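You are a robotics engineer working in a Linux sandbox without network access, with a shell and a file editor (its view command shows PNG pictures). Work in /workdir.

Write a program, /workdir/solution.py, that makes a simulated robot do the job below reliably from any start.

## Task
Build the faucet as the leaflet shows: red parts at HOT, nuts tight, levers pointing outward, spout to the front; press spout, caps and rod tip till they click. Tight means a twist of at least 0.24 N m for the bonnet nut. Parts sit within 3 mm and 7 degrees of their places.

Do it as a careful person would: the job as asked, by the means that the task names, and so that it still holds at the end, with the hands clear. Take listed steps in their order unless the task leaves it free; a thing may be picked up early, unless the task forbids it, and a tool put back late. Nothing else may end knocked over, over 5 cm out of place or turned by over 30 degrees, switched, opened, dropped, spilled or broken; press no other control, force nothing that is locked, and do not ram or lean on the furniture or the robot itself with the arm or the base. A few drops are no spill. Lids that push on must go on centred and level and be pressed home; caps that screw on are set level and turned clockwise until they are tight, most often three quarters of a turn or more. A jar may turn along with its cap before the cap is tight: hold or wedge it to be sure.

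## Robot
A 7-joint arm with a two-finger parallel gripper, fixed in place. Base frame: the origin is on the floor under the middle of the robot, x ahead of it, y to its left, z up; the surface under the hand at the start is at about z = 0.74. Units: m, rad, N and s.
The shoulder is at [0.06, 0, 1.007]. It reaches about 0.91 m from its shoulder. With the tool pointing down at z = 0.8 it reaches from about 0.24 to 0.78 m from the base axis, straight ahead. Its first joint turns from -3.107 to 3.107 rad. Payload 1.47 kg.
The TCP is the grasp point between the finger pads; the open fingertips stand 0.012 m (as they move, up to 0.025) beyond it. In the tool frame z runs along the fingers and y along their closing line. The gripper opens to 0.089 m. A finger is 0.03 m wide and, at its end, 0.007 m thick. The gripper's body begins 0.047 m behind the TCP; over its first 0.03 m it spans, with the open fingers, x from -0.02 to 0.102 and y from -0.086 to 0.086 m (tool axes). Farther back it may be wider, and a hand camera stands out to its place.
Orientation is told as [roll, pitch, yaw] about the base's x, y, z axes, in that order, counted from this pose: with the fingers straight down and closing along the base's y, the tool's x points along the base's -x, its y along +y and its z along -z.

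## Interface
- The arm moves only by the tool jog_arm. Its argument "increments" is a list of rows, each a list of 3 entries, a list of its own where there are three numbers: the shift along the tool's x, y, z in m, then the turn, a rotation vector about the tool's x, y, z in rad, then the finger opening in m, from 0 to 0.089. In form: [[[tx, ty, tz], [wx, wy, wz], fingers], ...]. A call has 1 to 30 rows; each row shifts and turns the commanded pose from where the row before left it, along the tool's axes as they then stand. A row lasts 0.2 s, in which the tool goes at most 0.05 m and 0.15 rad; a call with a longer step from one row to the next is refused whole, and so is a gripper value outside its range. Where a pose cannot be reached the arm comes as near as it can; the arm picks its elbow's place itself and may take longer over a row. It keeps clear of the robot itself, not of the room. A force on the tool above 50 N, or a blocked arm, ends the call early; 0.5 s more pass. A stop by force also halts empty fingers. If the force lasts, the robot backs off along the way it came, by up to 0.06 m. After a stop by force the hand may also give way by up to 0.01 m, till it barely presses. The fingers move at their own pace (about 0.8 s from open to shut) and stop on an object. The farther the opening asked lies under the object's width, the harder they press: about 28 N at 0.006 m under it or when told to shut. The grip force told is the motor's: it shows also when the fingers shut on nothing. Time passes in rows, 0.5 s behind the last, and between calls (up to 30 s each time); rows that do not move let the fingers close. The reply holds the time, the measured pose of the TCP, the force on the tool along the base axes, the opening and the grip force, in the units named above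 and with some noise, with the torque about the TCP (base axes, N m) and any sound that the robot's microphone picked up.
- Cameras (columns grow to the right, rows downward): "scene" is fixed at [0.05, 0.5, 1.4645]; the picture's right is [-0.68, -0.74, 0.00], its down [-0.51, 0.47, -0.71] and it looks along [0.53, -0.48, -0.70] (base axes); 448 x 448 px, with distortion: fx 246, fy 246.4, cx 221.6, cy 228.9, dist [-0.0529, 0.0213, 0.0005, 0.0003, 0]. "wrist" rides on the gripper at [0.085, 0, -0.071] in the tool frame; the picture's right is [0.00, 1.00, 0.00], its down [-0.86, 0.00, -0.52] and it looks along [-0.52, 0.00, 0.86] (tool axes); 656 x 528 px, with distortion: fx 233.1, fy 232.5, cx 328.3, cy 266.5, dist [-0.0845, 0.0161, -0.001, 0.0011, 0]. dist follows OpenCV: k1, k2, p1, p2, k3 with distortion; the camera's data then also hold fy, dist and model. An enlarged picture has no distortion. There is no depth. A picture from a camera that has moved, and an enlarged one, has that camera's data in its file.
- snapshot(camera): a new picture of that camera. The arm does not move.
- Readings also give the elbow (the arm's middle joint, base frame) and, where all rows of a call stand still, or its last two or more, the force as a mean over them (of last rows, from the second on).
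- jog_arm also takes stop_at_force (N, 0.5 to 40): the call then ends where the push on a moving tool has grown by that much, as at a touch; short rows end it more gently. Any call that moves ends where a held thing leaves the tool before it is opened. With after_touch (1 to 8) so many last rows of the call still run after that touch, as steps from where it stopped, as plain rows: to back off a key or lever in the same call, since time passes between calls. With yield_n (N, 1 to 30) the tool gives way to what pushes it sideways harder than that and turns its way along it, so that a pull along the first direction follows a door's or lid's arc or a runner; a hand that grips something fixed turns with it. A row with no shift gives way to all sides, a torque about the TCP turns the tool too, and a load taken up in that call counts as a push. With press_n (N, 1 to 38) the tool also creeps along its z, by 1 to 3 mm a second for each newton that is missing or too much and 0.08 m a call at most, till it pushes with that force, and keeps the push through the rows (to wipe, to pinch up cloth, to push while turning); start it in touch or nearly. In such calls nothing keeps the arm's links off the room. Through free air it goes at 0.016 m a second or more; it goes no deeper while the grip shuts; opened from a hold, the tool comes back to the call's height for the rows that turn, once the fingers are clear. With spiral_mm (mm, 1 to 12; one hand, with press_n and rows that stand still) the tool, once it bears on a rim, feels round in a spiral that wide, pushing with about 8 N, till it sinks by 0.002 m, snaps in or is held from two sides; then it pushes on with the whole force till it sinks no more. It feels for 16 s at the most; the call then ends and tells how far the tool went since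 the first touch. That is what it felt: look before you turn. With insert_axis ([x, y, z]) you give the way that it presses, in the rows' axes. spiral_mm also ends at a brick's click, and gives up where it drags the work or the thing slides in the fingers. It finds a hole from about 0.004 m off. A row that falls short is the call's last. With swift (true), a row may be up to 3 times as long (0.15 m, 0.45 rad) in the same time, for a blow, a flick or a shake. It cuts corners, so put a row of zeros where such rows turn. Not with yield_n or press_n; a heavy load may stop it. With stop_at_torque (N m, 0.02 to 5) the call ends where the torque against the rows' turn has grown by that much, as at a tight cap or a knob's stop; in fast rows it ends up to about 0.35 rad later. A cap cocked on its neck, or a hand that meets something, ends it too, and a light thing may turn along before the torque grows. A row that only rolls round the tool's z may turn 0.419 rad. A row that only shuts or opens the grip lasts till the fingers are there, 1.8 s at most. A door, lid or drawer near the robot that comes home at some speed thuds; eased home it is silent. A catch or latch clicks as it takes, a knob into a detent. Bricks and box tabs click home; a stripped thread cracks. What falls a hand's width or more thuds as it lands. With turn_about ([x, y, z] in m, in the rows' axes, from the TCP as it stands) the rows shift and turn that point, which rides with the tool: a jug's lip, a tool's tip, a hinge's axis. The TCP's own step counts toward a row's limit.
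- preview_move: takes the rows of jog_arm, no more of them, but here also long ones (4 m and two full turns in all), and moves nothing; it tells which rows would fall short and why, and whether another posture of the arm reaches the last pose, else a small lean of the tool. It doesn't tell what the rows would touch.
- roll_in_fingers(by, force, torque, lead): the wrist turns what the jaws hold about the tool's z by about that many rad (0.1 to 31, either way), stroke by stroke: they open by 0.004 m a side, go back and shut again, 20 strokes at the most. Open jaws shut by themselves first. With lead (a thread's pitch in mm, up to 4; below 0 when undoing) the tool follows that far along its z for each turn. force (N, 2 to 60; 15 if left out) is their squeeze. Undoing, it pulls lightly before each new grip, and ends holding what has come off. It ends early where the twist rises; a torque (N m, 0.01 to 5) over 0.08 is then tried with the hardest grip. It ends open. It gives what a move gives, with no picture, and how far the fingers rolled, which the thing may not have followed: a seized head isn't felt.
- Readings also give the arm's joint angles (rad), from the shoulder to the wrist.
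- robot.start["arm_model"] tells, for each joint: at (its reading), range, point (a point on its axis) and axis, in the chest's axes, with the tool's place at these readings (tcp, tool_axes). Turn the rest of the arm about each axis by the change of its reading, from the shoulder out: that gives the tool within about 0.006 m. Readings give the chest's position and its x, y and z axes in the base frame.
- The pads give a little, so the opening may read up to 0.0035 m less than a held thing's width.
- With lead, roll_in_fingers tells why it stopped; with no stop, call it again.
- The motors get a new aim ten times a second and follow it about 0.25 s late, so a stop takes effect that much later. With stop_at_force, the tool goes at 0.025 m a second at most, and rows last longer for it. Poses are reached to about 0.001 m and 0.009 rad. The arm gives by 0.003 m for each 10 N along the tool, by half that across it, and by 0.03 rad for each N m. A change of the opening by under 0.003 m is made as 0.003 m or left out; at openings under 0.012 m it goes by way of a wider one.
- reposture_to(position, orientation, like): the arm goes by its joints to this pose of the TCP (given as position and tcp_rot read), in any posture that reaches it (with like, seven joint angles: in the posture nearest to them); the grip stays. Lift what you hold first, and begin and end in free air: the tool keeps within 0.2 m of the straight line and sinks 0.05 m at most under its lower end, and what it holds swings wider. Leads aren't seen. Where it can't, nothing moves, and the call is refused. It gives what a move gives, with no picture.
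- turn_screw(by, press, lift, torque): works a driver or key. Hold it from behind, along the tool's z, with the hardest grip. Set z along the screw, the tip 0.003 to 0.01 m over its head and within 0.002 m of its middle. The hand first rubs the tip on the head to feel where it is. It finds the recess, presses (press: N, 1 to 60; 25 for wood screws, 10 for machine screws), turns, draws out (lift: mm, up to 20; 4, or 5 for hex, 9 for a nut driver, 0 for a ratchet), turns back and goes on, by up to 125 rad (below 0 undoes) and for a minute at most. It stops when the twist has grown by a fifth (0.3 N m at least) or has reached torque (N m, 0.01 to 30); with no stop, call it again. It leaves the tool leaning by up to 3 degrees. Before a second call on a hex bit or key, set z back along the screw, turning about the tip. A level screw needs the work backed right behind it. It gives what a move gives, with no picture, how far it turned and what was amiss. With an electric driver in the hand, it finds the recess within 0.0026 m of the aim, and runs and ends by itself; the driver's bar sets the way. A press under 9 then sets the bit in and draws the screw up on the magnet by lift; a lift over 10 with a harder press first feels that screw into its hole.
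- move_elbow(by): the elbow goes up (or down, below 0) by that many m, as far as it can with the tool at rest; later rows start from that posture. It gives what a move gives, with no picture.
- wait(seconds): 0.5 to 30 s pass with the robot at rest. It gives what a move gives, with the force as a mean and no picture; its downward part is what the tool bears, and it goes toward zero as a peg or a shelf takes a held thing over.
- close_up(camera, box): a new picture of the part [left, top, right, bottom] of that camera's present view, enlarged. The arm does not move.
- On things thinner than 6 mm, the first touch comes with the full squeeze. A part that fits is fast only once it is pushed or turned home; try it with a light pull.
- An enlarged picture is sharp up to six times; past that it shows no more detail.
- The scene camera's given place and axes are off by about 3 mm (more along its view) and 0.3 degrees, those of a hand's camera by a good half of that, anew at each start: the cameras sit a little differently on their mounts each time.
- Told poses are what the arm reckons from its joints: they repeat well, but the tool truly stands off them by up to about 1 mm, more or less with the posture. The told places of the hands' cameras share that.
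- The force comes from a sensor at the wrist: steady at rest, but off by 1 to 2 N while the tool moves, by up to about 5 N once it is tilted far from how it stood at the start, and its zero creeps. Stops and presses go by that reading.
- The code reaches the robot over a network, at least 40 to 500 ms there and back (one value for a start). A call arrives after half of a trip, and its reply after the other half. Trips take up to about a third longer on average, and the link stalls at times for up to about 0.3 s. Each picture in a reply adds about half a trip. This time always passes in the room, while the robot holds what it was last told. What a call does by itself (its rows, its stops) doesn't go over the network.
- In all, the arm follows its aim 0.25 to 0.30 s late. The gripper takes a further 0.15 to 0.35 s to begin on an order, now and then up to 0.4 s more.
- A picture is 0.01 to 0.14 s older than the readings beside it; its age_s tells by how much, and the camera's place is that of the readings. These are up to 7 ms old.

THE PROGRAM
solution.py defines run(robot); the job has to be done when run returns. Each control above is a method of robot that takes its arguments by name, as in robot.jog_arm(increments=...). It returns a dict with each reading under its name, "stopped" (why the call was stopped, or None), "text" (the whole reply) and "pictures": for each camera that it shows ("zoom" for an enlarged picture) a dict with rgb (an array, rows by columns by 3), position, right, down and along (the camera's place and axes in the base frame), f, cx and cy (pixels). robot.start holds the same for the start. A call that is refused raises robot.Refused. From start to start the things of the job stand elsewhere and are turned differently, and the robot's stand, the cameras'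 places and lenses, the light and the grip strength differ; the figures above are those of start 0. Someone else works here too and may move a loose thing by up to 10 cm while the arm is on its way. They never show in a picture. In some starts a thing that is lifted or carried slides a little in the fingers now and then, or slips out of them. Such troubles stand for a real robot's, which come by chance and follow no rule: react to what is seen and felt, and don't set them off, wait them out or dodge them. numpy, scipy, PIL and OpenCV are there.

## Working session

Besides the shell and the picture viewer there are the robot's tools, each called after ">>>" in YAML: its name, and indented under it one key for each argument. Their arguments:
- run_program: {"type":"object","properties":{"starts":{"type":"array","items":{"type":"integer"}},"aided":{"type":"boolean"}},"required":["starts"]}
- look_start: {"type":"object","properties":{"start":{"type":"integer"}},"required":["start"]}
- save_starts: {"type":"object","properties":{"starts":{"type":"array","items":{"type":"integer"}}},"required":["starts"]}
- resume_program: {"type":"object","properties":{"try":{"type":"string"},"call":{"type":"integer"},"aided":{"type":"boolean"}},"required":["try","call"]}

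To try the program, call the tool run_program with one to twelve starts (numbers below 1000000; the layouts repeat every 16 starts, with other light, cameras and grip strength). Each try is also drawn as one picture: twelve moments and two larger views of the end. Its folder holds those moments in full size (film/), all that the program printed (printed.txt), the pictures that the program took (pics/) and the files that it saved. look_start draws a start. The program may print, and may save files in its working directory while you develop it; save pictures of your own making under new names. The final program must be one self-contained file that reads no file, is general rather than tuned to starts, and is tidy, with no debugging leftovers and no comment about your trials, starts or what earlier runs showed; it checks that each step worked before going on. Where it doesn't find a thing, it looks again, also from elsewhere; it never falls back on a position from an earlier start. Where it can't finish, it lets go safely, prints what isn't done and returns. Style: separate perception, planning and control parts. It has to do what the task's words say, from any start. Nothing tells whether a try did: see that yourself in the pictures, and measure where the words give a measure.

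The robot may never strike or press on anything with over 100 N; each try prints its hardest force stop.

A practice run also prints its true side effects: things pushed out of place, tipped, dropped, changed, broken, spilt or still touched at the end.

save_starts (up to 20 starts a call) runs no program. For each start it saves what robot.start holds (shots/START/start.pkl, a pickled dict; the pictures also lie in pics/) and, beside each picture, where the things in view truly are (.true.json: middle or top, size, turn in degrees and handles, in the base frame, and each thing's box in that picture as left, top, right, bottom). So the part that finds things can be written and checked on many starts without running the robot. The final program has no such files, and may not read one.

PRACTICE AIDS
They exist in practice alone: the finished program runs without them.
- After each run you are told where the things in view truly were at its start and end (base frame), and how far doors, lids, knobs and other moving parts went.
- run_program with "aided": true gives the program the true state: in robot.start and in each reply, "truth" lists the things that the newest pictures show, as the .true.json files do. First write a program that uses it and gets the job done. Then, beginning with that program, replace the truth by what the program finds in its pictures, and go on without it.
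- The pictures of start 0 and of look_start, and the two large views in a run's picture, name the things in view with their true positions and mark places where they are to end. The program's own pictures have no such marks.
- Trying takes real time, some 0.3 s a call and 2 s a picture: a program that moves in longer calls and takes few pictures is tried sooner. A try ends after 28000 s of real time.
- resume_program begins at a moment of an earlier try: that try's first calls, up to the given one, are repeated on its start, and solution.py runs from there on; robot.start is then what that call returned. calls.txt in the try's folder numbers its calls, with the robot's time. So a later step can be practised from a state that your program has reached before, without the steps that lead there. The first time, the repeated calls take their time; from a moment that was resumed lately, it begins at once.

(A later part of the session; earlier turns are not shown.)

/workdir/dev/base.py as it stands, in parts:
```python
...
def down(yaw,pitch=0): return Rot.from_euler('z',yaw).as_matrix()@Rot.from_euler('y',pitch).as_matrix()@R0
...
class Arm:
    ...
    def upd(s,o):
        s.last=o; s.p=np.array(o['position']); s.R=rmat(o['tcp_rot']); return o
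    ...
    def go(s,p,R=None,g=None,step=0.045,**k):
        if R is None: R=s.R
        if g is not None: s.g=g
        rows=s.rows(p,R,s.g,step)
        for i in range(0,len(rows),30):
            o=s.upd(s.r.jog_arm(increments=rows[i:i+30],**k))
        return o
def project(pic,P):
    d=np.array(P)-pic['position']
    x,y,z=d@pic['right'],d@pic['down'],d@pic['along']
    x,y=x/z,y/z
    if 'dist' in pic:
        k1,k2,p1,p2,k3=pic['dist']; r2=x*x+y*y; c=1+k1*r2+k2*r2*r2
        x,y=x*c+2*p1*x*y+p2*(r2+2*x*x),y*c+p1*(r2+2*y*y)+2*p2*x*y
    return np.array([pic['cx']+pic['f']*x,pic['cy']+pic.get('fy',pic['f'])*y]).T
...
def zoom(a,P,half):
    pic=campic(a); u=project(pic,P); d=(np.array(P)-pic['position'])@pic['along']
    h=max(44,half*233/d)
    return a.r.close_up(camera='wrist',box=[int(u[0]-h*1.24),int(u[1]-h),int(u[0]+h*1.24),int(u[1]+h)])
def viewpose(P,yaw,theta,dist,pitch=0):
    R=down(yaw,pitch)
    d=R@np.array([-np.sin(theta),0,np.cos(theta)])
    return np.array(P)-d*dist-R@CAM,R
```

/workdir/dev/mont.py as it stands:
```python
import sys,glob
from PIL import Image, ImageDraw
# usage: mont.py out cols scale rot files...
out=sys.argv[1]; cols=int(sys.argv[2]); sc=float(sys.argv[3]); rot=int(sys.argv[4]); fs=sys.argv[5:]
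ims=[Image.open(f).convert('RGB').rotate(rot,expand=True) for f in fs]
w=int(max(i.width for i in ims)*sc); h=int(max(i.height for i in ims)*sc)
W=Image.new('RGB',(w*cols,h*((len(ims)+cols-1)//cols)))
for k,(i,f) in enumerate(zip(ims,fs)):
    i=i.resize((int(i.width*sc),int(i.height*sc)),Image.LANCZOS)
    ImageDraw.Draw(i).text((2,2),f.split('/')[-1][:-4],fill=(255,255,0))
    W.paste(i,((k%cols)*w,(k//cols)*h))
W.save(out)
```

View /tmp/a.png

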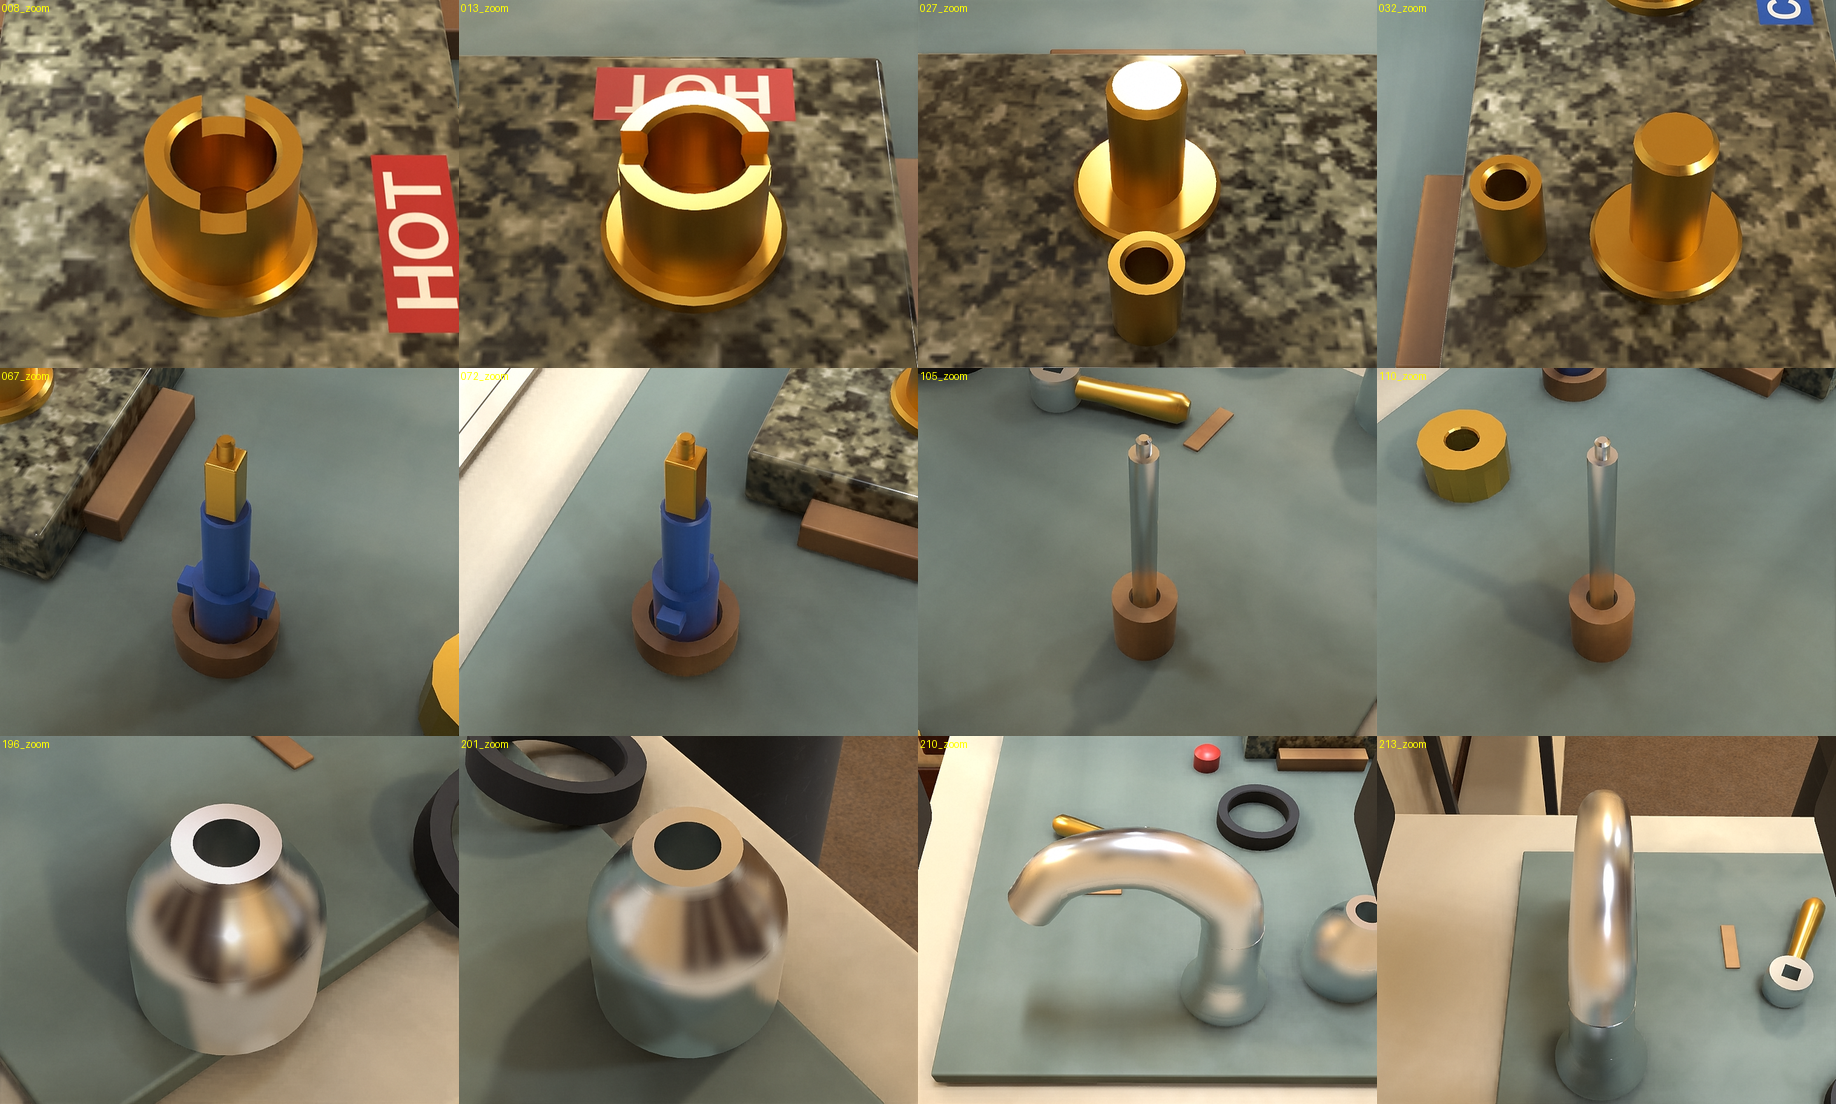

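```bash
cd /workdir; cat > dev/meas.py <<'EOF'
import pickle,numpy as np,sys,cv2
sys.path.insert(0,'/workdir/dev')
from base import *
from scipy.optimize import least_squares
MOUNT=np.array([[0,1,0],[-0.8558,0,-0.5173],[-0.5173,0,0.8558]]).T
class V:
    def __init__(s,z,tcp):
        s.rgb=z['rgb']; s.f=z['f']; s.c=np.array([z['cx'],z['cy']])
        C=np.array([z['right'],z['down'],z['along']]).T
        s.C0=Rot.from_matrix(C).as_matrix(); s.p0=np.array(z['position']); s.tcp=np.array(tcp)
        s.img=cv2.GaussianBlur(np.sqrt(s.rgb.astype(np.float32)/255+0.02),(0,0),0.9)
        s.gx=cv2.Sobel(s.img,-1,1,0,ksize=3)/8; s.gy=cv2.Sobel(s.img,-1,0,1,ksize=3)/8
        s.set(np.zeros(6))
    def set(s,cal,mode=0):
        Rt=s.C0@MOUNT.T
        s.p=(s.p0 if mode==0 else s.tcp+Rt@[0.085,0,-0.0705])+Rt@cal[:3]; s.C=s.C0@Rot.from_rotvec(cal[3:]).as_matrix()
    def proj(s,P):
        d=(P-s.p)@s.C
        return s.c+s.f*d[...,:2]/d[...,2:]
    def samp(s,im,u):
        u=u.astype(np.float32); sh=u.shape[:-1]; u=u.reshape(-1,sh[-1],2)
        return cv2.remap(im,u[...,0],u[...,1],cv2.INTER_LINEAR,borderValue=0).reshape(*sh,-1)
    def normals(s,P,T):
        u=s.proj(P); t=s.proj(P+1e-5*T)-u; t/=np.linalg.norm(t,axis=-1,keepdims=True)+1e-12
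        return u,np.stack([-t[...,1],t[...,0]],-1)
    def resp(s,u,n):
        gx,gy=s.samp(s.gx,u),s.samp(s.gy,u)
        return np.linalg.norm(gx*n[...,:1]+gy*n[...,1:],axis=-1),np.linalg.norm(-gx*n[...,1:]+gy*n[...,:1],axis=-1)
    def find(s,P,T,rng):
        u,n=s.normals(P,T); k=np.arange(-rng,rng+0.01,0.5)
        g,h=s.resp(u[:,None]+k[None,:,None]*n[:,None],n[:,None])
        g=np.maximum(g-h,0)
        pk=np.zeros_like(g,bool); pk[:,1:-1]=(g[:,1:-1]>=g[:,:-2])&(g[:,1:-1]>g[:,2:])
        sc=np.minimum(g,0.04)*pk*np.exp(-(k/rng)**2*1.5); i=np.clip(sc.argmax(1),2,len(k)-3); a=np.arange(len(i))
        d=0.5*(g[a,i-2]-g[a,i+2])/np.minimum(g[a,i-2]-2*g[a,i]+g[a,i+2],-1e-9)
        return u+(k[i]+np.clip(d,-1,1))[:,None]*n,n,(sc[a,i]>0.004)*np.minimum(g[a,i]/0.02,1)
def circ(c,r,z,n=72):
    a=np.arange(n)*2*np.pi/n
    return np.c_[c[0]+r*np.cos(a),c[1]+r*np.sin(a),np.full(n,z)],np.c_[-np.sin(a),np.cos(a),0*a]
def load(fn):
    D={}
    for n,p,R,o,z in pickle.load(open(fn,'rb')): D.setdefault(n,[]).append(V(z,o['position']))
    return D
EOF
cat > dev/cal1.py <<'EOF'
from meas import *
D=load('/workdir/runs/005_start0/views.pkl')
G={'ring':[.417,.142,.759,.025],'bell':[.334,.345,.794,.011],'nut':[.595,.285,.767,.0178],'hot':[.545,.11,.795,.014],'cap':[.466,-.141,.759,.009]}
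# per view 2d offset by search
for n,g in G.items():
    for v in D[n]:
        best=[]
        for r in g[3]+np.arange(-.001,.0011,.00025):
            u,nn=v.normals(*circ(g,r,g[2]))
            dd=np.stack(np.meshgrid(np.arange(-45,46.),np.arange(-45,46.)),-1).reshape(-1,2)
            a,b=v.resp(u[None]+dd[:,None],nn[None]); sc=np.clip(a-b,0,0.02).mean(1)
            best.append((sc.max(),r,dd[sc.argmax()]))
        b=max(best,key=lambda x:x[0]); print(n,round(b[0],4),round(b[1],5),b[2]*np.linalg.norm(v.p-g[:3])/v.f*1000)
EOF
cd dev; python3 cal1.py
```

```text
ring 0.0199 0.02525 [ 0.         -0.14995122]
ring 0.02 0.02525 [-0.45120702 -0.90241403]
ring 0.0197 0.0255 [ 0.60046204 -0.45034653]
ring 0.02 0.02525 [ 0.8991486 -0.5994324]
bell 0.0198 0.011 [ 0.70958368 -0.28383347]
bell 0.02 0.01075 [ 0.28415087 -0.85245262]
bell 0.0184 0.011 [-0.85040977 -1.27561466]
bell 0.0186 0.011 [-0.14158729 -1.13269832]
nut 0.02 0.01755 [ 0.74549258 -0.8945911 ]
nut 0.02 0.0178 [ 0.29552571 -1.3298657 ]
nut 0.02 0.0178 [ 0.29522445 -0.88567336]
nut 0.02 0.01755 [ 1.02478306 -0.87838548]
hot 0.017 0.014 [ 2.13788005 -1.5090918 ]
hot 0.0189 0.014 [ 0.12579097 -2.26423742]
hot 0.0172 0.01375 [-2.50832722 -0.37624908]
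hot 0.0185 0.01375 [0.8720776  1.37040765]
cap 0.02 0.00875 [0.44928924 0.29952616]
cap 0.02 0.00875 [-0.45082441 -0.30054961]
cap 0.02 0.009 [ 0.15114768 -1.36032911]
cap 0.02 0.00875 [ 0.60347266 -2.56475881]
```

```bash
cd /workdir/dev; cat > cal2.py <<'EOF'
from meas import *
D=load('/workdir/runs/005_start0/views.pkl')
G0={'ring':[.417,.142,.759,.0253],'bell':[.334,.345,.794,.011],'nut':[.595,.285,.767,.0178],'hot':[.547,.11,.795,.014],'cold':[.547,-.09,.795,.014]}
for mode in (0,1):
    G=dict(G0)
    obs=[]
    for n,g in G.items():
        for v in D[n]:
            v.set(np.zeros(6),0)
            P,T=circ(g,g[3],g[2]); u,nn=v.normals(P,T)
            dd=np.stack(np.meshgrid(np.arange(-30,31.),np.arange(-30,31.)),-1).reshape(-1,2)
            a,b=v.resp(u[None]+dd[:,None],nn[None]); sc=np.clip(a-b,0,0.02).mean(1)
            c=v.c.copy(); v.c=c+dd[sc.argmax()]; obs.append([n,v,*v.find(P,T,4)]); v.c=c
    names=list(G); x=np.r_[np.zeros(6),np.concatenate([G[n] for n in names])]
    def res(x,split=False):
        out=[]
        for n,v,q,nn,w in obs:
            g=x[6+4*names.index(n):][:4]; v.set(x[:6],mode)
            out.append(((v.proj(circ(g,g[3],g[2])[0])-q)*nn).sum(1)*w)
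        return out if split else np.r_[np.concatenate(out),(x[8]-0.759)*1e5]
    for it in range(3):
        x=least_squares(res,x,loss='soft_l1',f_scale=0.5,x_scale=1e-3).x
        res(x)
        for o in obs:
            g=x[6+4*names.index(o[0]):][:4]; o[2:]=o[1].find(*circ(g,g[3],g[2]),4)
    print('mode',mode,np.round(x[:6]*1000,2)); print(np.round(x[6:].reshape(-1,4)*1000,2)); print(np.round([np.median(abs(r)) for r in res(x,True)],2))
    np.save(f'/tmp/cal{mode}.npy',x[:6])
EOF
python3 cal2.py
```

```text
mode 0 [  9.02   1.03 -10.    -3.15  -5.67   5.6 ]
[[417.17 142.58 759.    27.03]
 [334.03 345.5  795.12  11.79]
 [594.88 285.11 766.7   18.98]
 [544.85 112.4  795.22  15.01]
 [544.05 -91.5  794.44  15.02]]
[0.62 0.58 1.09 0.25 0.43 0.65 0.13 0.   0.63 0.5  0.61 0.85 0.26 1.24
 0.88 1.07 0.   0.7  0.92 0.34]
mode 1 [ 15.32   1.02 -17.92  -0.95  -6.08   2.6 ]
[[417.19 141.83 759.    28.25]
 [334.37 344.51 796.02  12.43]
 [594.95 284.66 767.32  19.78]
 [544.97 111.98 795.64  15.76]
 [544.48 -92.76 795.13  15.78]]
[0.45 0.62 0.54 0.24 1.8  0.47 0.   0.66 0.65 1.04 0.86 1.56 0.54 0.05
 0.51 1.11 0.   0.33 0.56 0.49]
```

```bash
cd /workdir/dev; cat >> meas.py <<'EOF'
def loadpng(fn):
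    z=json.load(open(fn[:-4]+'.json')); z['rgb']=cv2.imread(fn)[...,::-1].copy(); return V(z,[0,0,0])
def loadall():
    import glob
    D=load('/workdir/runs/005_start0/views.pkl')
    fs=sorted(glob.glob('/workdir/runs/004_start0/pics/*zoom.png'))
    for i,n in enumerate(['hot','mid','cart','nut','rod','lever','ring','tip','cap','bell2','spout']):
        D.setdefault(n,[]).extend(loadpng(f) for f in fs[2*i:2*i+2])
    return D
EOF
sed -i "s#^D=load.*#D=loadall()#; s/for mode in (0,1)/for mode in (0,)/; s/\[.547,.11,/[.545,.1116,/; s/\[.547,-.09,/[.545,-.0916,/" cal2.py; python3 cal2.py
```

```text
mode 0 [ 0.84  0.76 -0.81 -2.74 -5.63 -0.85]
[[417.04 142.53 759.    25.49]
 [334.24 345.3  793.55  11.04]
 [594.89 285.35 766.6   17.85]
 [544.92 112.37 794.99  14.01]
 [544.11 -91.3  794.13  14.04]]
[1.03 0.74 1.27 0.29 0.7  0.   1.92 0.4  0.   1.6  0.46 0.46 1.33 0.
 0.8  0.95 0.72 0.68 0.62 0.26 0.13 0.14 0.   0.54 0.66 0.45]
```

```bash
cd /workdir/dev; cat > prof.py <<'EOF'
from meas import *
D=loadall(); cal=np.load('/tmp/cal0.npy')
G={'ring':[.417,.142,.759,.0255],'bell':[.334,.345,.794,.011],'nut':[.595,.285,.767,.0178],'hot':[.545,.112,.795,.014],'cap':[.466,-.141,.759,.009],'tip':[.436,-.083,.762,.008],'mid':[.5445,.0105,.805,.007],'guide':[.578,.0105,.795,.007],'rod':[.5,.32,.769,.010],'cart':[.595,.21,.757,.013],'lever':[.4165,.2105,.765,.012]}
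D['guide']=D['mid']
import matplotlib; matplotlib.use('Agg'); import matplotlib.pyplot as plt
def hough(vs,c,rs,zs):
    a=np.arange(48)*2*np.pi/48; R,Z,A=np.meshgrid(rs,zs,a)
    P=np.stack([c[0]+R*np.cos(A),c[1]+R*np.sin(A),Z],-1); T=np.stack([-np.sin(A),np.cos(A),0*A],-1)
    H=0
    for v in vs:
        u,n=v.normals(P.reshape(-1,48,3),T.reshape(-1,48,3)); g,h=v.resp(u,n); H=H+np.clip(g-2*h,0,0.02).mean(1).reshape(len(zs),len(rs))
    return H/len(vs)
fig,ax=plt.subplots(2,6,figsize=(22,15)); ax=ax.ravel()
for k,(n,g) in enumerate(G.items()):
    vs=D[n]
    for v in vs: v.set(cal)
    g=np.array(g); best=(0,)
    # coarse search
    for step,m in ((.0006,4),(.0002,3)):
        g0=g.copy();best=(0,)
        for dx in range(-m,m+1):
            for dy in range(-m,m+1):
                c=g0[:2]+np.array([dx,dy])*step; rs=g0[3]+np.arange(-2,3)*step/2; zs=g0[2]+np.arange(-m,m+1)*step
                H=hough(vs,c,rs,zs); i,j=np.unravel_index(H.argmax(),H.shape)
                if H.max()>best[0]: best=(H.max(),np.r_[c,zs[i],rs[j]])
        g=best[1]
    cs=[v.c.copy() for v in vs]
    for v in vs:
        u,nn=v.normals(*circ(g,g[3],g[2])); dd=np.stack(np.meshgrid(np.arange(-4,4.1,.5),np.arange(-4,4.1,.5)),-1).reshape(-1,2)
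        a,b=v.resp(u[None]+dd[:,None],nn[None]); v.c=v.c+dd[np.clip(a-b,0,0.04).mean(1).argmax()]
    rs=np.arange(0.001,0.027,0.0001); zs=np.arange(0.745,0.845 if n in('rod','cart') else 0.81,0.0002)
    H=hough(vs,g,rs,zs)
    from scipy.ndimage import maximum_filter
    pk=np.argwhere((H==maximum_filter(H,7))&(H>0.0035)); pk=sorted(pk,key=lambda p:-H[tuple(p)])[:9]
    print(n,np.round(g*1000,2),[(round(float(rs[j])*1000,1),round(float(zs[i])*1000-749,1),round(float(H[i,j])*1000,1)) for i,j in pk])
    for v,c in zip(vs,cs): v.c=c
    ax[k].imshow(H,origin='lower',extent=[1,27,-4,zs[-1]*1000-749]); ax[k].set_title(n)
plt.tight_layout(); plt.savefig('/tmp/a.png',dpi=70)
EOF
python3 prof.py
```

```text
Traceback (most recent call last):
  File "/workdir/dev/prof.py", line 5, in <module>
    import matplotlib; matplotlib.use('Agg'); import matplotlib.pyplot as plt
    ^^^^^^^^^^^^^^^^^
ModuleNotFoundError: No module named 'matplotlib'
```

```bash
cd /workdir/dev; sed -i '/matplotlib/d; /^fig,ax/d; /ax\[k\]/d; /^plt/d' prof.py; time python3 prof.py
```

```text
Traceback (most recent call last):
  File "/workdir/dev/prof.py", line 30, in <module>
    H=hough(vs,g,rs,zs)
  File "/workdir/dev/prof.py", line 10, in hough
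    u,n=v.normals(P.reshape(-1,48,3),T.reshape(-1,48,3)); g,h=v.resp(u,n); H=H+np.clip(g-2*h,0,0.02).mean(1).reshape(len(zs),len(rs))
                                                              ~~~~~~^^^^^
  File "/workdir/dev/meas.py", line 27, in resp
    gx,gy=s.samp(s.gx,u),s.samp(s.gy,u)
          ~~~~~~^^^^^^^^
  File "/workdir/dev/meas.py", line 22, in samp
    return cv2.remap(im,u[...,0],u[...,1],cv2.INTER_LINEAR,borderValue=0).reshape(*sh,-1)
           ~~~~~~~~~^^^^^^^^^^^^^^^^^^^^^^^^^^^^^^^^^^^^^^^^^^^^^^^^^^^^^
cv2.error: OpenCV(4.12.0) /io/opencv/modules/imgproc/src/imgwarp.cpp:1713: error: (-215:Assertion failed) dst.cols < SHRT_MAX && dst.rows < SHRT_MAX && src.cols < SHRT_MAX && src.rows < SHRT_MAX in function 'remap'


real	0m4.549s
user	0m2.535s
sys	0m1.989s
```

```bash
cd /workdir/dev; python3 - <<'EOF'
s=open('meas.py').read()
s=s.replace("        return cv2.remap(im,u[...,0],u[...,1],cv2.INTER_LINEAR,borderValue=0).reshape(*sh,-1)","        return np.concatenate([cv2.remap(im,w[...,0],w[...,1],cv2.INTER_LINEAR,borderValue=0) for w in np.array_split(u,len(u)//30000+1)]).reshape(*sh,-1)")
open('meas.py','w').write(s)
EOF
time python3 prof.py
```

```text
ring [417.  142.6 759.   25.5] [(25.5, 9.8, 19.7), (19.1, 9.2, 18.4), (19.8, 10.2, 16.7), (19.1, 0.4, 13.5), (26.4, 1.6, 11.7), (18.4, 10.2, 10.6), (20.0, -0.8, 9.9), (19.0, 11.0, 9.5), (25.8, 0.6, 9.3)]
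bell [334.4 345.4 793.4  11. ] [(6.6, 44.2, 19.2), (11.1, 44.4, 16.7), (8.7, 46.8, 8.6), (9.0, 42.0, 8.6), (22.6, -0.6, 8.2), (21.8, 27.0, 8.1), (2.6, 35.0, 6.4), (2.2, 52.4, 6.3), (18.5, 18.4, 6.1)]
nut [594.8 285.4 766.4  17.9] [(17.8, 17.4, 19.9), (6.5, 16.8, 19.4), (7.4, 17.6, 18.6), (6.5, 18.6, 10.7), (3.5, 12.6, 8.1), (19.3, 2.0, 8.1), (17.9, -0.4, 7.6), (16.7, -2.6, 7.4), (6.0, 29.8, 7.3)]
hot [545.  112.2 794.8  13.9] [(9.4, 44.6, 15.2), (13.9, 45.8, 15.1), (18.4, 22.4, 14.3), (10.5, 46.0, 14.2), (17.2, 23.8, 13.4), (18.7, 20.6, 12.2), (17.8, 18.8, 10.2), (17.6, 21.0, 10.1), (18.0, 25.2, 9.8)]
cap [ 466.  -140.2  759.     8.9] [(8.9, 9.8, 17.7), (9.2, 0.4, 10.9), (9.0, 5.4, 5.8), (2.0, 7.0, 5.5), (3.0, 7.8, 5.4), (12.5, 5.2, 5.4), (4.3, 4.0, 4.9), (4.7, 15.2, 4.8), (3.4, 16.6, 4.6)]
tip [435.8 -82.6 761.6   8. ] [(8.0, 12.4, 20.0), (8.2, -0.0, 11.9), (2.7, 11.4, 10.3), (1.6, 10.8, 9.0), (2.7, 5.8, 8.1), (8.1, 4.8, 7.4), (5.6, 15.6, 7.3), (2.8, 18.4, 7.1), (4.1, 7.6, 7.0)]
mid [544.9  10.5 804.8   7.4] [(7.4, 55.8, 17.3), (8.9, 54.2, 16.5), (18.4, 22.4, 14.6), (17.2, 23.8, 14.2), (18.7, 20.4, 11.5), (17.6, 21.0, 10.2), (17.9, 18.6, 9.4), (7.6, 52.4, 8.3), (9.1, 24.0, 7.7)]
guide [581.   10.5 792.2   7.7] [(7.9, 43.0, 13.8), (4.5, 42.0, 12.8), (5.6, 43.0, 12.2), (6.7, 41.6, 7.9), (4.7, 39.0, 7.6), (7.9, 40.2, 7.2), (6.6, 44.6, 7.1), (4.8, 44.2, 6.2), (9.4, 41.6, 5.7)]
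rod [500.2 320.8 772.   10.8] [(11.0, 23.0, 17.4), (5.6, 23.0, 14.9), (4.0, 84.2, 13.6), (1.2, 89.2, 12.2), (2.0, 88.2, 11.9), (11.1, -0.4, 9.7), (12.1, 1.0, 9.3), (3.9, 21.0, 9.1), (1.0, 87.2, 7.9)]
cart [597.4 211.6 759.2  12.7] [(12.7, 10.2, 7.5), (8.0, 7.8, 6.1), (8.0, 10.0, 5.9), (3.9, 50.4, 5.8), (1.6, 68.2, 5.6), (6.5, 25.8, 5.4), (7.0, 5.6, 5.3), (2.1, 68.0, 5.3), (4.2, 70.0, 5.3)]
lever [416.7 210.9 765.2  11.2] [(11.2, 16.2, 18.7), (4.4, 16.4, 11.0), (11.5, 1.2, 7.7), (8.1, 12.2, 5.9), (10.8, -1.4, 5.8), (12.9, 3.0, 5.2), (7.6, 20.0, 5.1), (3.9, 23.6, 5.1), (8.4, -4.0, 4.5)]
real	1m30.674s
user	1m6.595s
sys	0m15.338s
```

```bash
cd /workdir; cat dev/base.py > solution.py; cat >> solution.py <<'EOF'
def run(robot):
    a=Arm(robot)
    log=[]
    def shot(n,P,half,yaw,th,dist,pitch=0):
        p,R=viewpose(P,yaw,th,dist,pitch)
        if a.p[2]<0.93: a.go(a.p+[0,0,0.93-a.p[2]])
        a.go([p[0],p[1],max(p[2],0.93)],R)
        o=a.go(p,R); z=zoom(a,P,half)
        log.append((n,p,R,{k:v for k,v in o.items() if k not in('pictures','truth')},z['pictures']['zoom']))
        print(n,np.round(p,3),np.round(1000*(a.p-p),1),o['joint angles'],o['stopped'])
    P=[0.639,0.079,0.765]
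    for yaw,th in [(-1,0.0),(-1,0.7),(-2.2,0.6),(-3.4,0.6),(-3.4,0.1),(-4.6,0.8)]: shot('spout',P,0.075,yaw,th,0.22)
    P=[0.378,0.534,0.785]
    for yaw,th,pt in [(0.5,0.8,-0.4),(-0.785,0.8,-0.3),(-0.785,0.4,0),(-2.356,0.8,0)]: shot('cart',P,0.042,yaw,th,0.21,pt)
    P=[0.23,0.418,0.757]
    for yaw,th,pt in [(0.0,0.8,-0.3),(0,0.1,0),(-1.6,0.8,0),(-3.14,0.7,0)]: shot('lever',P,0.04,yaw,th,0.2,pt)
    pickle.dump(log,open('views.pkl','wb'))
    sc=robot.start['pictures']['scene']
    tgt=np.array([0.35,0.45,1.1])
    for yaw,g in [(0,0.089),(0,0.03),(-1.57,0.03)]:
        a.go(tgt,down(yaw,0.6 if yaw==0 else 0),g); a.go(tgt,down(yaw,0.6 if yaw==0 else 0),g); a.upd(robot.wait(seconds=1))
        u=project(sc,a.p-a.R[:,2]*0.05)
        z=robot.close_up(camera='scene',box=[int(u[0]-100),int(u[1]-100),int(u[0]+100),int(u[1]+100)])
        print(a.last['text'])
    for g in [0.089,0.06,0.05,0.036,0.018,0.008]:
        a.go(a.p,a.R,g); a.upd(robot.wait(seconds=1)); print(g,a.last['grip_width'])
        robot.close_up(camera='wrist',box=[178,220,478,460])
EOF
```

```text
(no output)
```

>>> run_program:
  starts: [7]

```text
start 7: the program ran to its end; ended at 133 s after 86 calls; force stops 0; side effects: none; picture: runs/006_start7/film.png
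truly, at the start (base frame, m): red cartridge middle [0.661, 0.251, 0.785], turned -45.0 degrees; chrome bell cover middle [0.667, 0.15, 0.771], turned -87.0 degrees; faucet lever middle [0.548, 0.081, 0.757], turned -45.0 degrees; blue cartridge middle [0.378, 0.534, 0.785], turned -45.0 degrees; chrome bell cover middle [0.255, 0.697, 0.768], turned -62.0 degrees; faucet lever middle [0.23, 0.418, 0.757], turned 86.0 degrees; black base ring middle [0.257, 0.257, 0.752], turned -9.0 degrees; black base ring middle [0.339, 0.368, 0.754], turned 123.0 degrees; black base ring middle [0.484, 0.131, 0.754], turned 148.0 degrees; drain lift rod middle [0.233, 0.544, 0.794], turned -45.0 degrees; bonnet nut middle [0.714, 0.198, 0.758], turned -45.0 degrees; red index cap middle [0.521, 0.186, 0.755], turned -108.0 degrees; bonnet nut middle [0.325, 0.587, 0.758], turned -45.0 degrees; blue index cap middle [0.107, 0.543, 0.751], turned 149.0 degrees; faucet spout middle [0.639, 0.079, 0.765], turned -107.0 degrees; brass rod tip middle [0.456, 0.276, 0.757], turned 12.0 degrees
truly, at the end (base frame, m): red cartridge middle [0.661, 0.251, 0.785], turned -45.0 degrees; chrome bell cover middle [0.667, 0.15, 0.771], turned -87.0 degrees; faucet lever middle [0.548, 0.081, 0.757], turned -45.0 degrees; blue cartridge middle [0.378, 0.534, 0.785], turned -45.0 degrees; chrome bell cover middle [0.255, 0.697, 0.768], turned -62.0 degrees; faucet lever middle [0.188, 0.454, 0.757], turned 140.0 degrees; black base ring middle [0.257, 0.257, 0.752], turned -9.0 degrees; black base ring middle [0.339, 0.368, 0.754], turned 123.0 degrees; black base ring middle [0.484, 0.131, 0.754], turned 148.0 degrees; drain lift rod middle [0.233, 0.544, 0.794], turned -45.0 degrees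; bonnet nut middle [0.714, 0.198, 0.758], turned -45.0 degrees; red index cap middle [0.521, 0.186, 0.755], turned -108.0 degrees; bonnet nut middle [0.325, 0.587, 0.758], turned -45.0 degrees; blue index cap middle [0.107, 0.543, 0.751], turned 149.0 degrees; faucet spout middle [0.639, 0.079, 0.765], turned -107.0 degrees; brass rod tip middle [0.456, 0.276, 0.757], turned 12.0 degrees
, 1.798, 0.126, 0.925, -1.998] None
spout [0.662 0.111 0.876] [ 0.7 -0.4  0.6] [0.494, 0.6, -0.407, 1.525, 0.26, 1.066, -0.922] None
spout [0.677 0.069 0.876] [-0.  -0.9  0.9] [0.55, 0.675, -0.597, 1.47, 0.405, 1.119, 0.134] None
spout [0.578 0.095 0.913] [-1.3 -0.5  0.5] [0.819, 0.302, -0.696, 1.899, 0.216, 1.023, 0.288] None
spout [0.647 0.007 0.847] [-0.4 -1.1  0.2] [0.661, 0.686, -0.817, 1.667, 0.564, 1.042, 1.124] None
cart [0.299 0.491 0.829] [ 0.3  0.2 -0. ] [1.11, 0.304, 0.037, 2.185, -0.668, 0.405, -1.909] None
cart [0.318 0.594 0.838] [-0.2 -0.3 -0.3] [1.26, 0.88, -0.01, 1.11, -0.269, 1.304, -1.011] None
cart [0.38  0.532 0.907] [ 0.7 -1.2 -1.1] [0.991, 0.569, 0.045, 1.431, -0.024, 1.148, -1.314] None
cart [0.424 0.58  0.86 ] [0.1 0.7 0.9] [1.129, 0.906, -0.222, 1.014, 0.183, 1.239, 0.143] None
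lever [0.154 0.418 0.805] [-0.2  0.3 -0. ] [1.41, 0.145, 0.037, 2.407, -0.539, 0.625, -1.243] None
lever [0.295 0.418 0.885] [ 1.  -0.3 -0.6] [1.164, 0.134, -0.112, 2.128, 0.021, 0.881, -2.101] None
lever [0.232 0.476 0.825] [ 1.2  0.6 -0.4] [1.354, 0.316, -0.136, 2.079, 0.058, 0.747, -0.358] None
lever [0.274 0.418 0.839] [0.4 0.6 0.1] [1.388, 0.194, -0.295, 2.21, 0.084, 0.75, 1.031] None
time: 98.7
position: [0.3497, 0.4502, 1.1003]
tcp_rot: [-0.007, 0.6, -0.004]
contact_force: [-0.2, 0.8, 0.0]
mean force: [-0.2, 0.66, 0.02]
torque: [-0.12, -0.01, 0.08]
grip_width: 0.0888
finger_force: 0.0
joint angles: [0.752, 0.688, 0.066, 0.731, 0.445, 2.115, -2.169]
elbow: [0.2229, 0.1571, 1.2]
chest position: [-0.0001, -0.0002, 1.007]
chest axes: [[1.0, 0.0, 0.0], [0.0, 1.0, 0.0], [0.0, 0.0, 1.0]]
time: 103.5
position: [0.35, 0.4499, 1.0995]
tcp_rot: [-0.005, 0.6, -0.003]
contact_force: [-0.2, 0.5, 0.1]
mean force: [-0.4, 0.37, 0.22]
torque: [-0.07, -0.03, 0.05]
grip_width: 0.03
finger_force: 0.1
joint angles: [0.75, 0.684, 0.066, 0.74, 0.443, 2.112, -2.173]
elbow: [0.2229, 0.157, 1.2009]
chest position: [-0.0001, -0.0002, 1.007]
chest axes: [[1.0, 0.0, 0.0], [0.0, 1.0, 0.0], [0.0, 0.0, 1.0]]
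time: 110.9
position: [0.35, 0.4499, 1.1008]
tcp_rot: [-0.003, 0.0, -1.571]
contact_force: [-0.6, 0.1, 0.3]
mean force: [-0.58, 0.04, 0.11]
torque: [-0.02, -0.09, 0.01]
grip_width: 0.03
finger_force: 0.1
joint angles: [1.171, 0.223, -0.208, 1.386, 0.049, 1.539, -0.604]
elbow: [0.115, 0.102, 1.2808]
chest position: [-0.0001, -0.0002, 1.007]
chest axes: [[1.0, 0.0, 0.0], [0.0, 1.0, 0.0], [0.0, 0.0, 1.0]]
0.089 0.0883
0.06 0.0595
0.05 0.0496
0.036 0.0355
0.018 0.0175
0.008 0.0072
```

```bash
cd /workdir; d=$(ls -d runs/* | tail -1); python3 dev/mont.py /tmp/a.png 4 0.7 180 $(ls $d/pics/*zoom.png | head -12);  python3 dev/mont.py /tmp/b.png 3 0.8 0 $(ls $d/pics/*zoom.png | sed -n '15p;16p;17p;18p;21p;23p')
```

```text
(no output)
```

View /tmp/a.png

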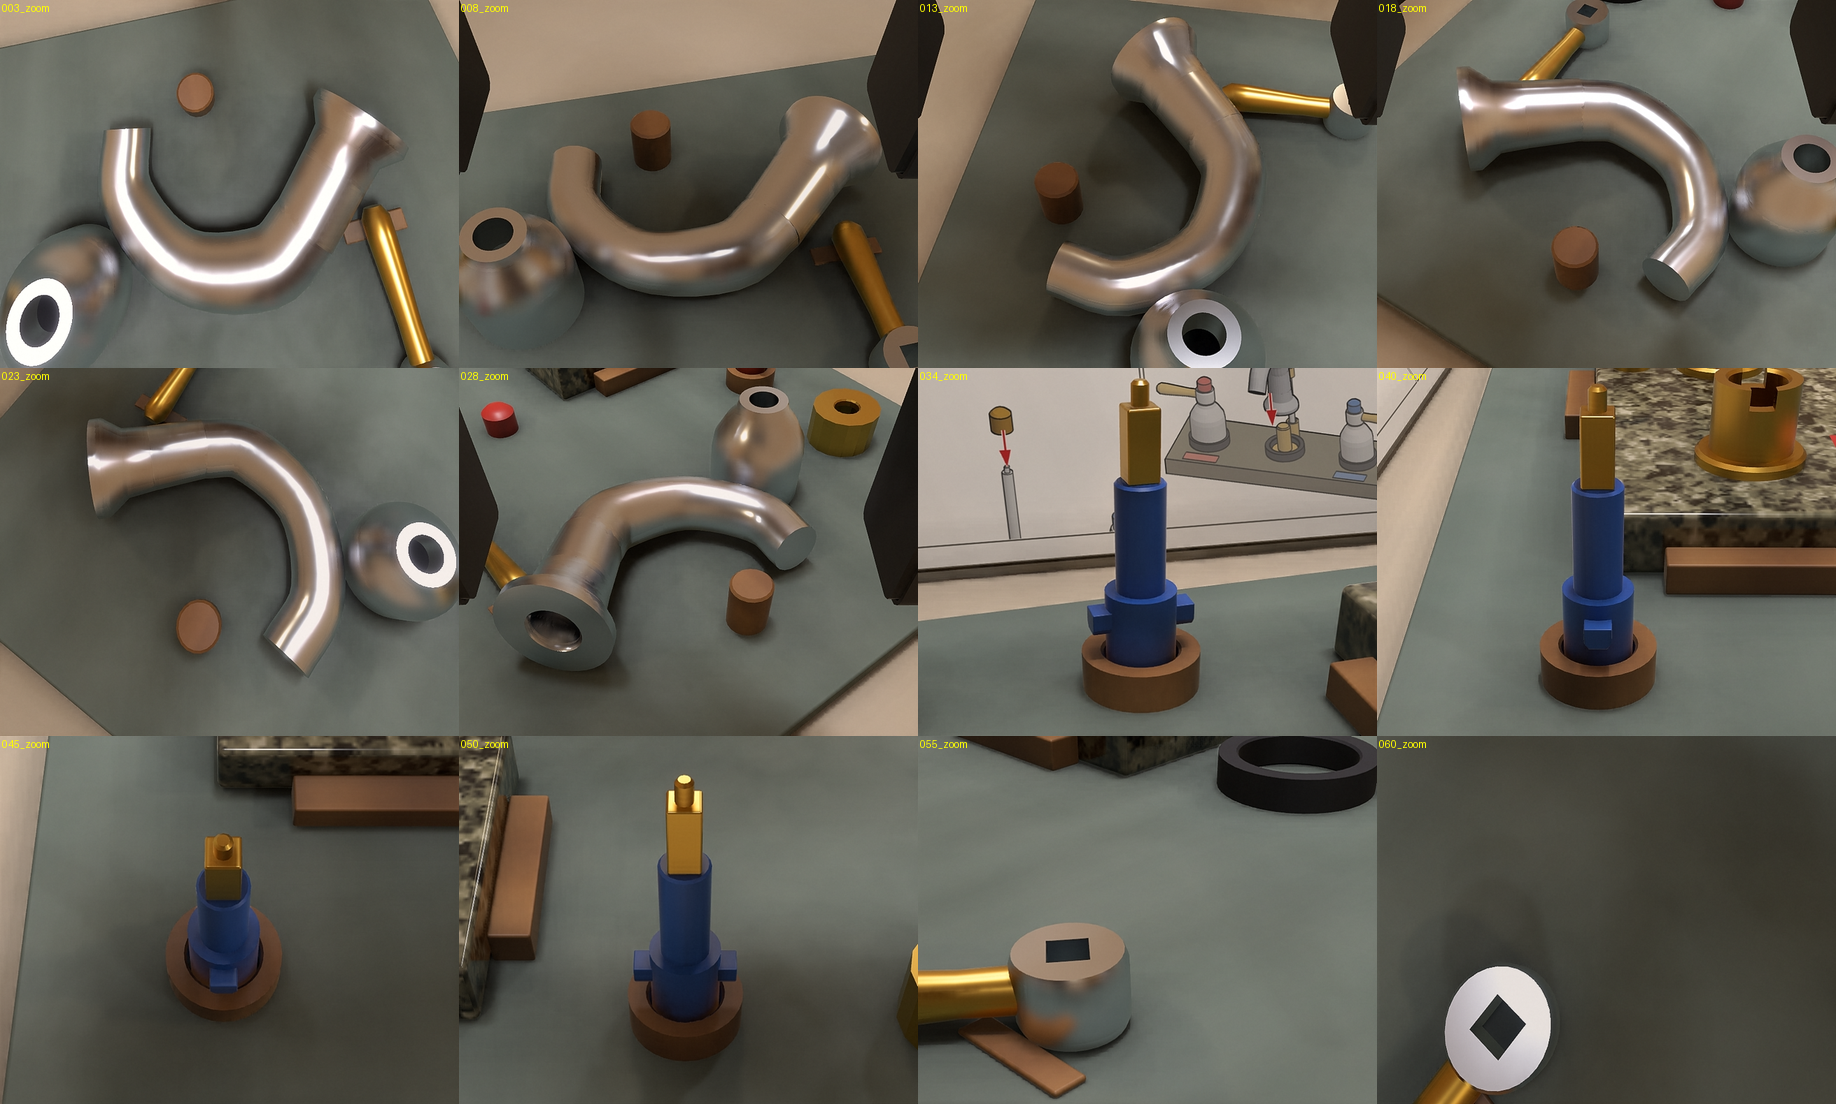

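View /tmp/b.png

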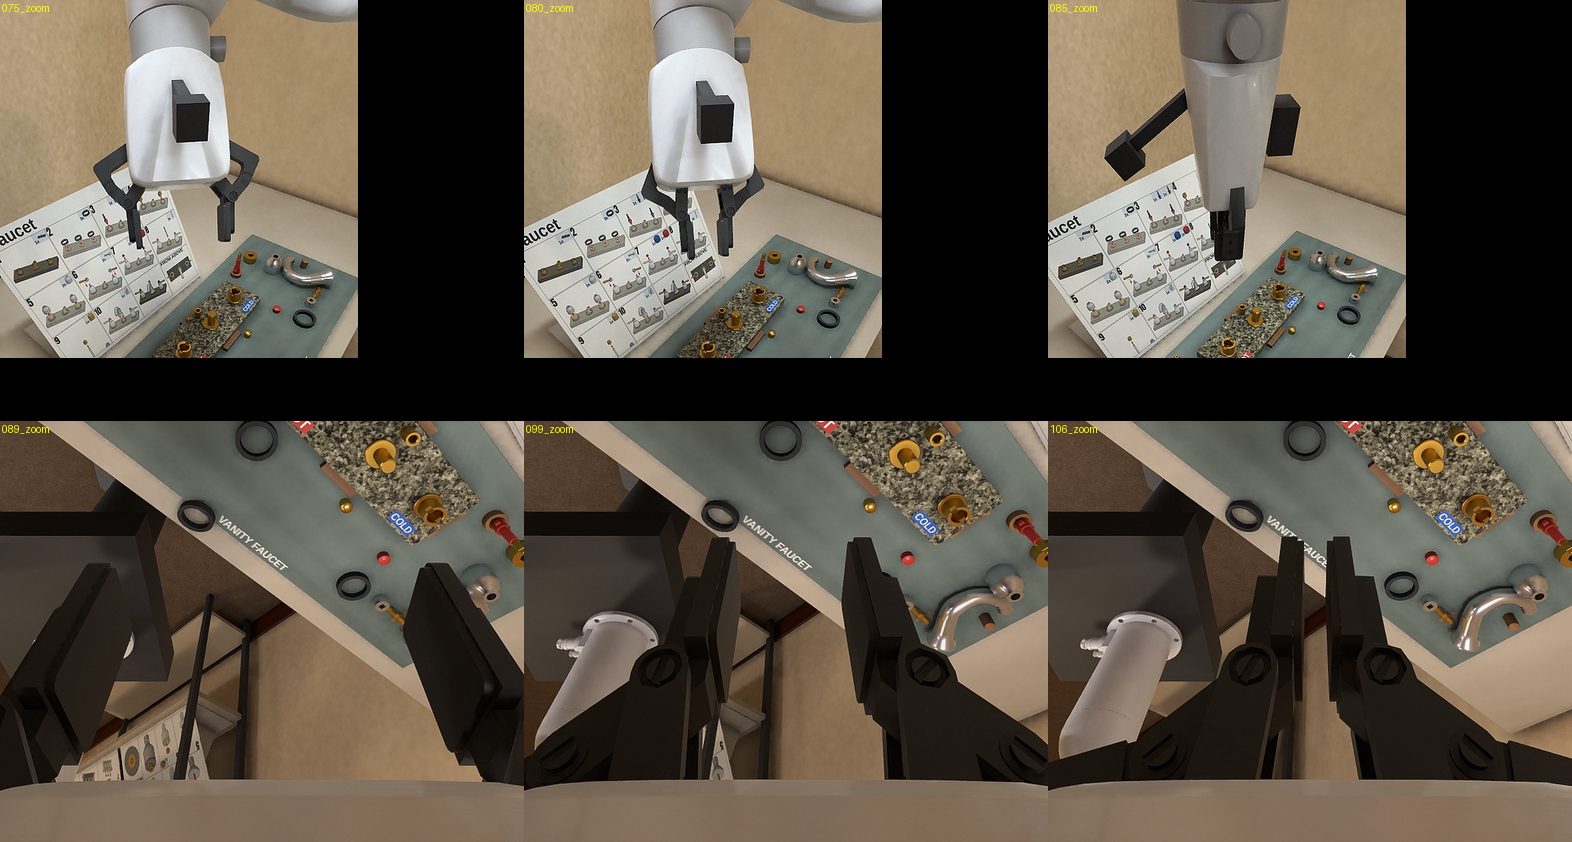

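```bash
cd /workdir/dev; cat > ortho.py <<'EOF'
from meas import *
D=load('/workdir/runs/006_start7/views.pkl')
def ortho(v,o,ex,ey,w,h,s=5,grid=10):
    X,Y=np.meshgrid(np.arange(w[0]*s,w[1]*s)/s,np.arange(h[1]*s,h[0]*s,-1)/s)
    P=np.array(o)+(X[...,None]*np.array(ex)+Y[...,None]*np.array(ey))/1000
    u=v.proj(P).astype(np.float32); im=cv2.remap(v.rgb,u[...,0],u[...,1],cv2.INTER_LINEAR)[...,::-1].copy()
    im=(255*(im/255.)**0.7).astype(np.uint8)
    for x in range(-200,200,grid):
        for y in range(-200,200,grid): cv2.circle(im,(int((x-w[0])*s),int((h[1]-y)*s)),1,(0,255,255),-1)
        cv2.putText(im,str(x),(int((x-w[0])*s)-6,12),0,0.35,(0,255,255)); cv2.putText(im,str(x),(0,int((h[1]-x)*s)+3),0,0.35,(0,255,255))
    return im
a=np.radians(-107); 
l=np.array([np.cos(a),np.sin(a),0]); f=np.array([-np.sin(a),np.cos(a),0])
ims=[]
c=np.array([0.639,0.079,0.765])
for th in [np.radians(-107)]:
    pass
v=D['spout'][0]
ims.append(ortho(v,c,[1,0,0],[0,1,0],(-80,80),(-80,80)))
v=D['cart'][1]; ims.append(ortho(v,[0.378,0.534,0.749],[.7071,.7071,0],[0,0,1],(-20,20),(-2,78),10,5))
v=D['cart'][3]; ims.append(ortho(v,[0.378,0.534,0.749],[.7071,-.7071,0],[0,0,1],(-20,20),(-2,78),10,5))
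cv2.imwrite('/tmp/a.png',np.hstack(ims))
EOF
python3 ortho.py
```

```text
(no output)
```

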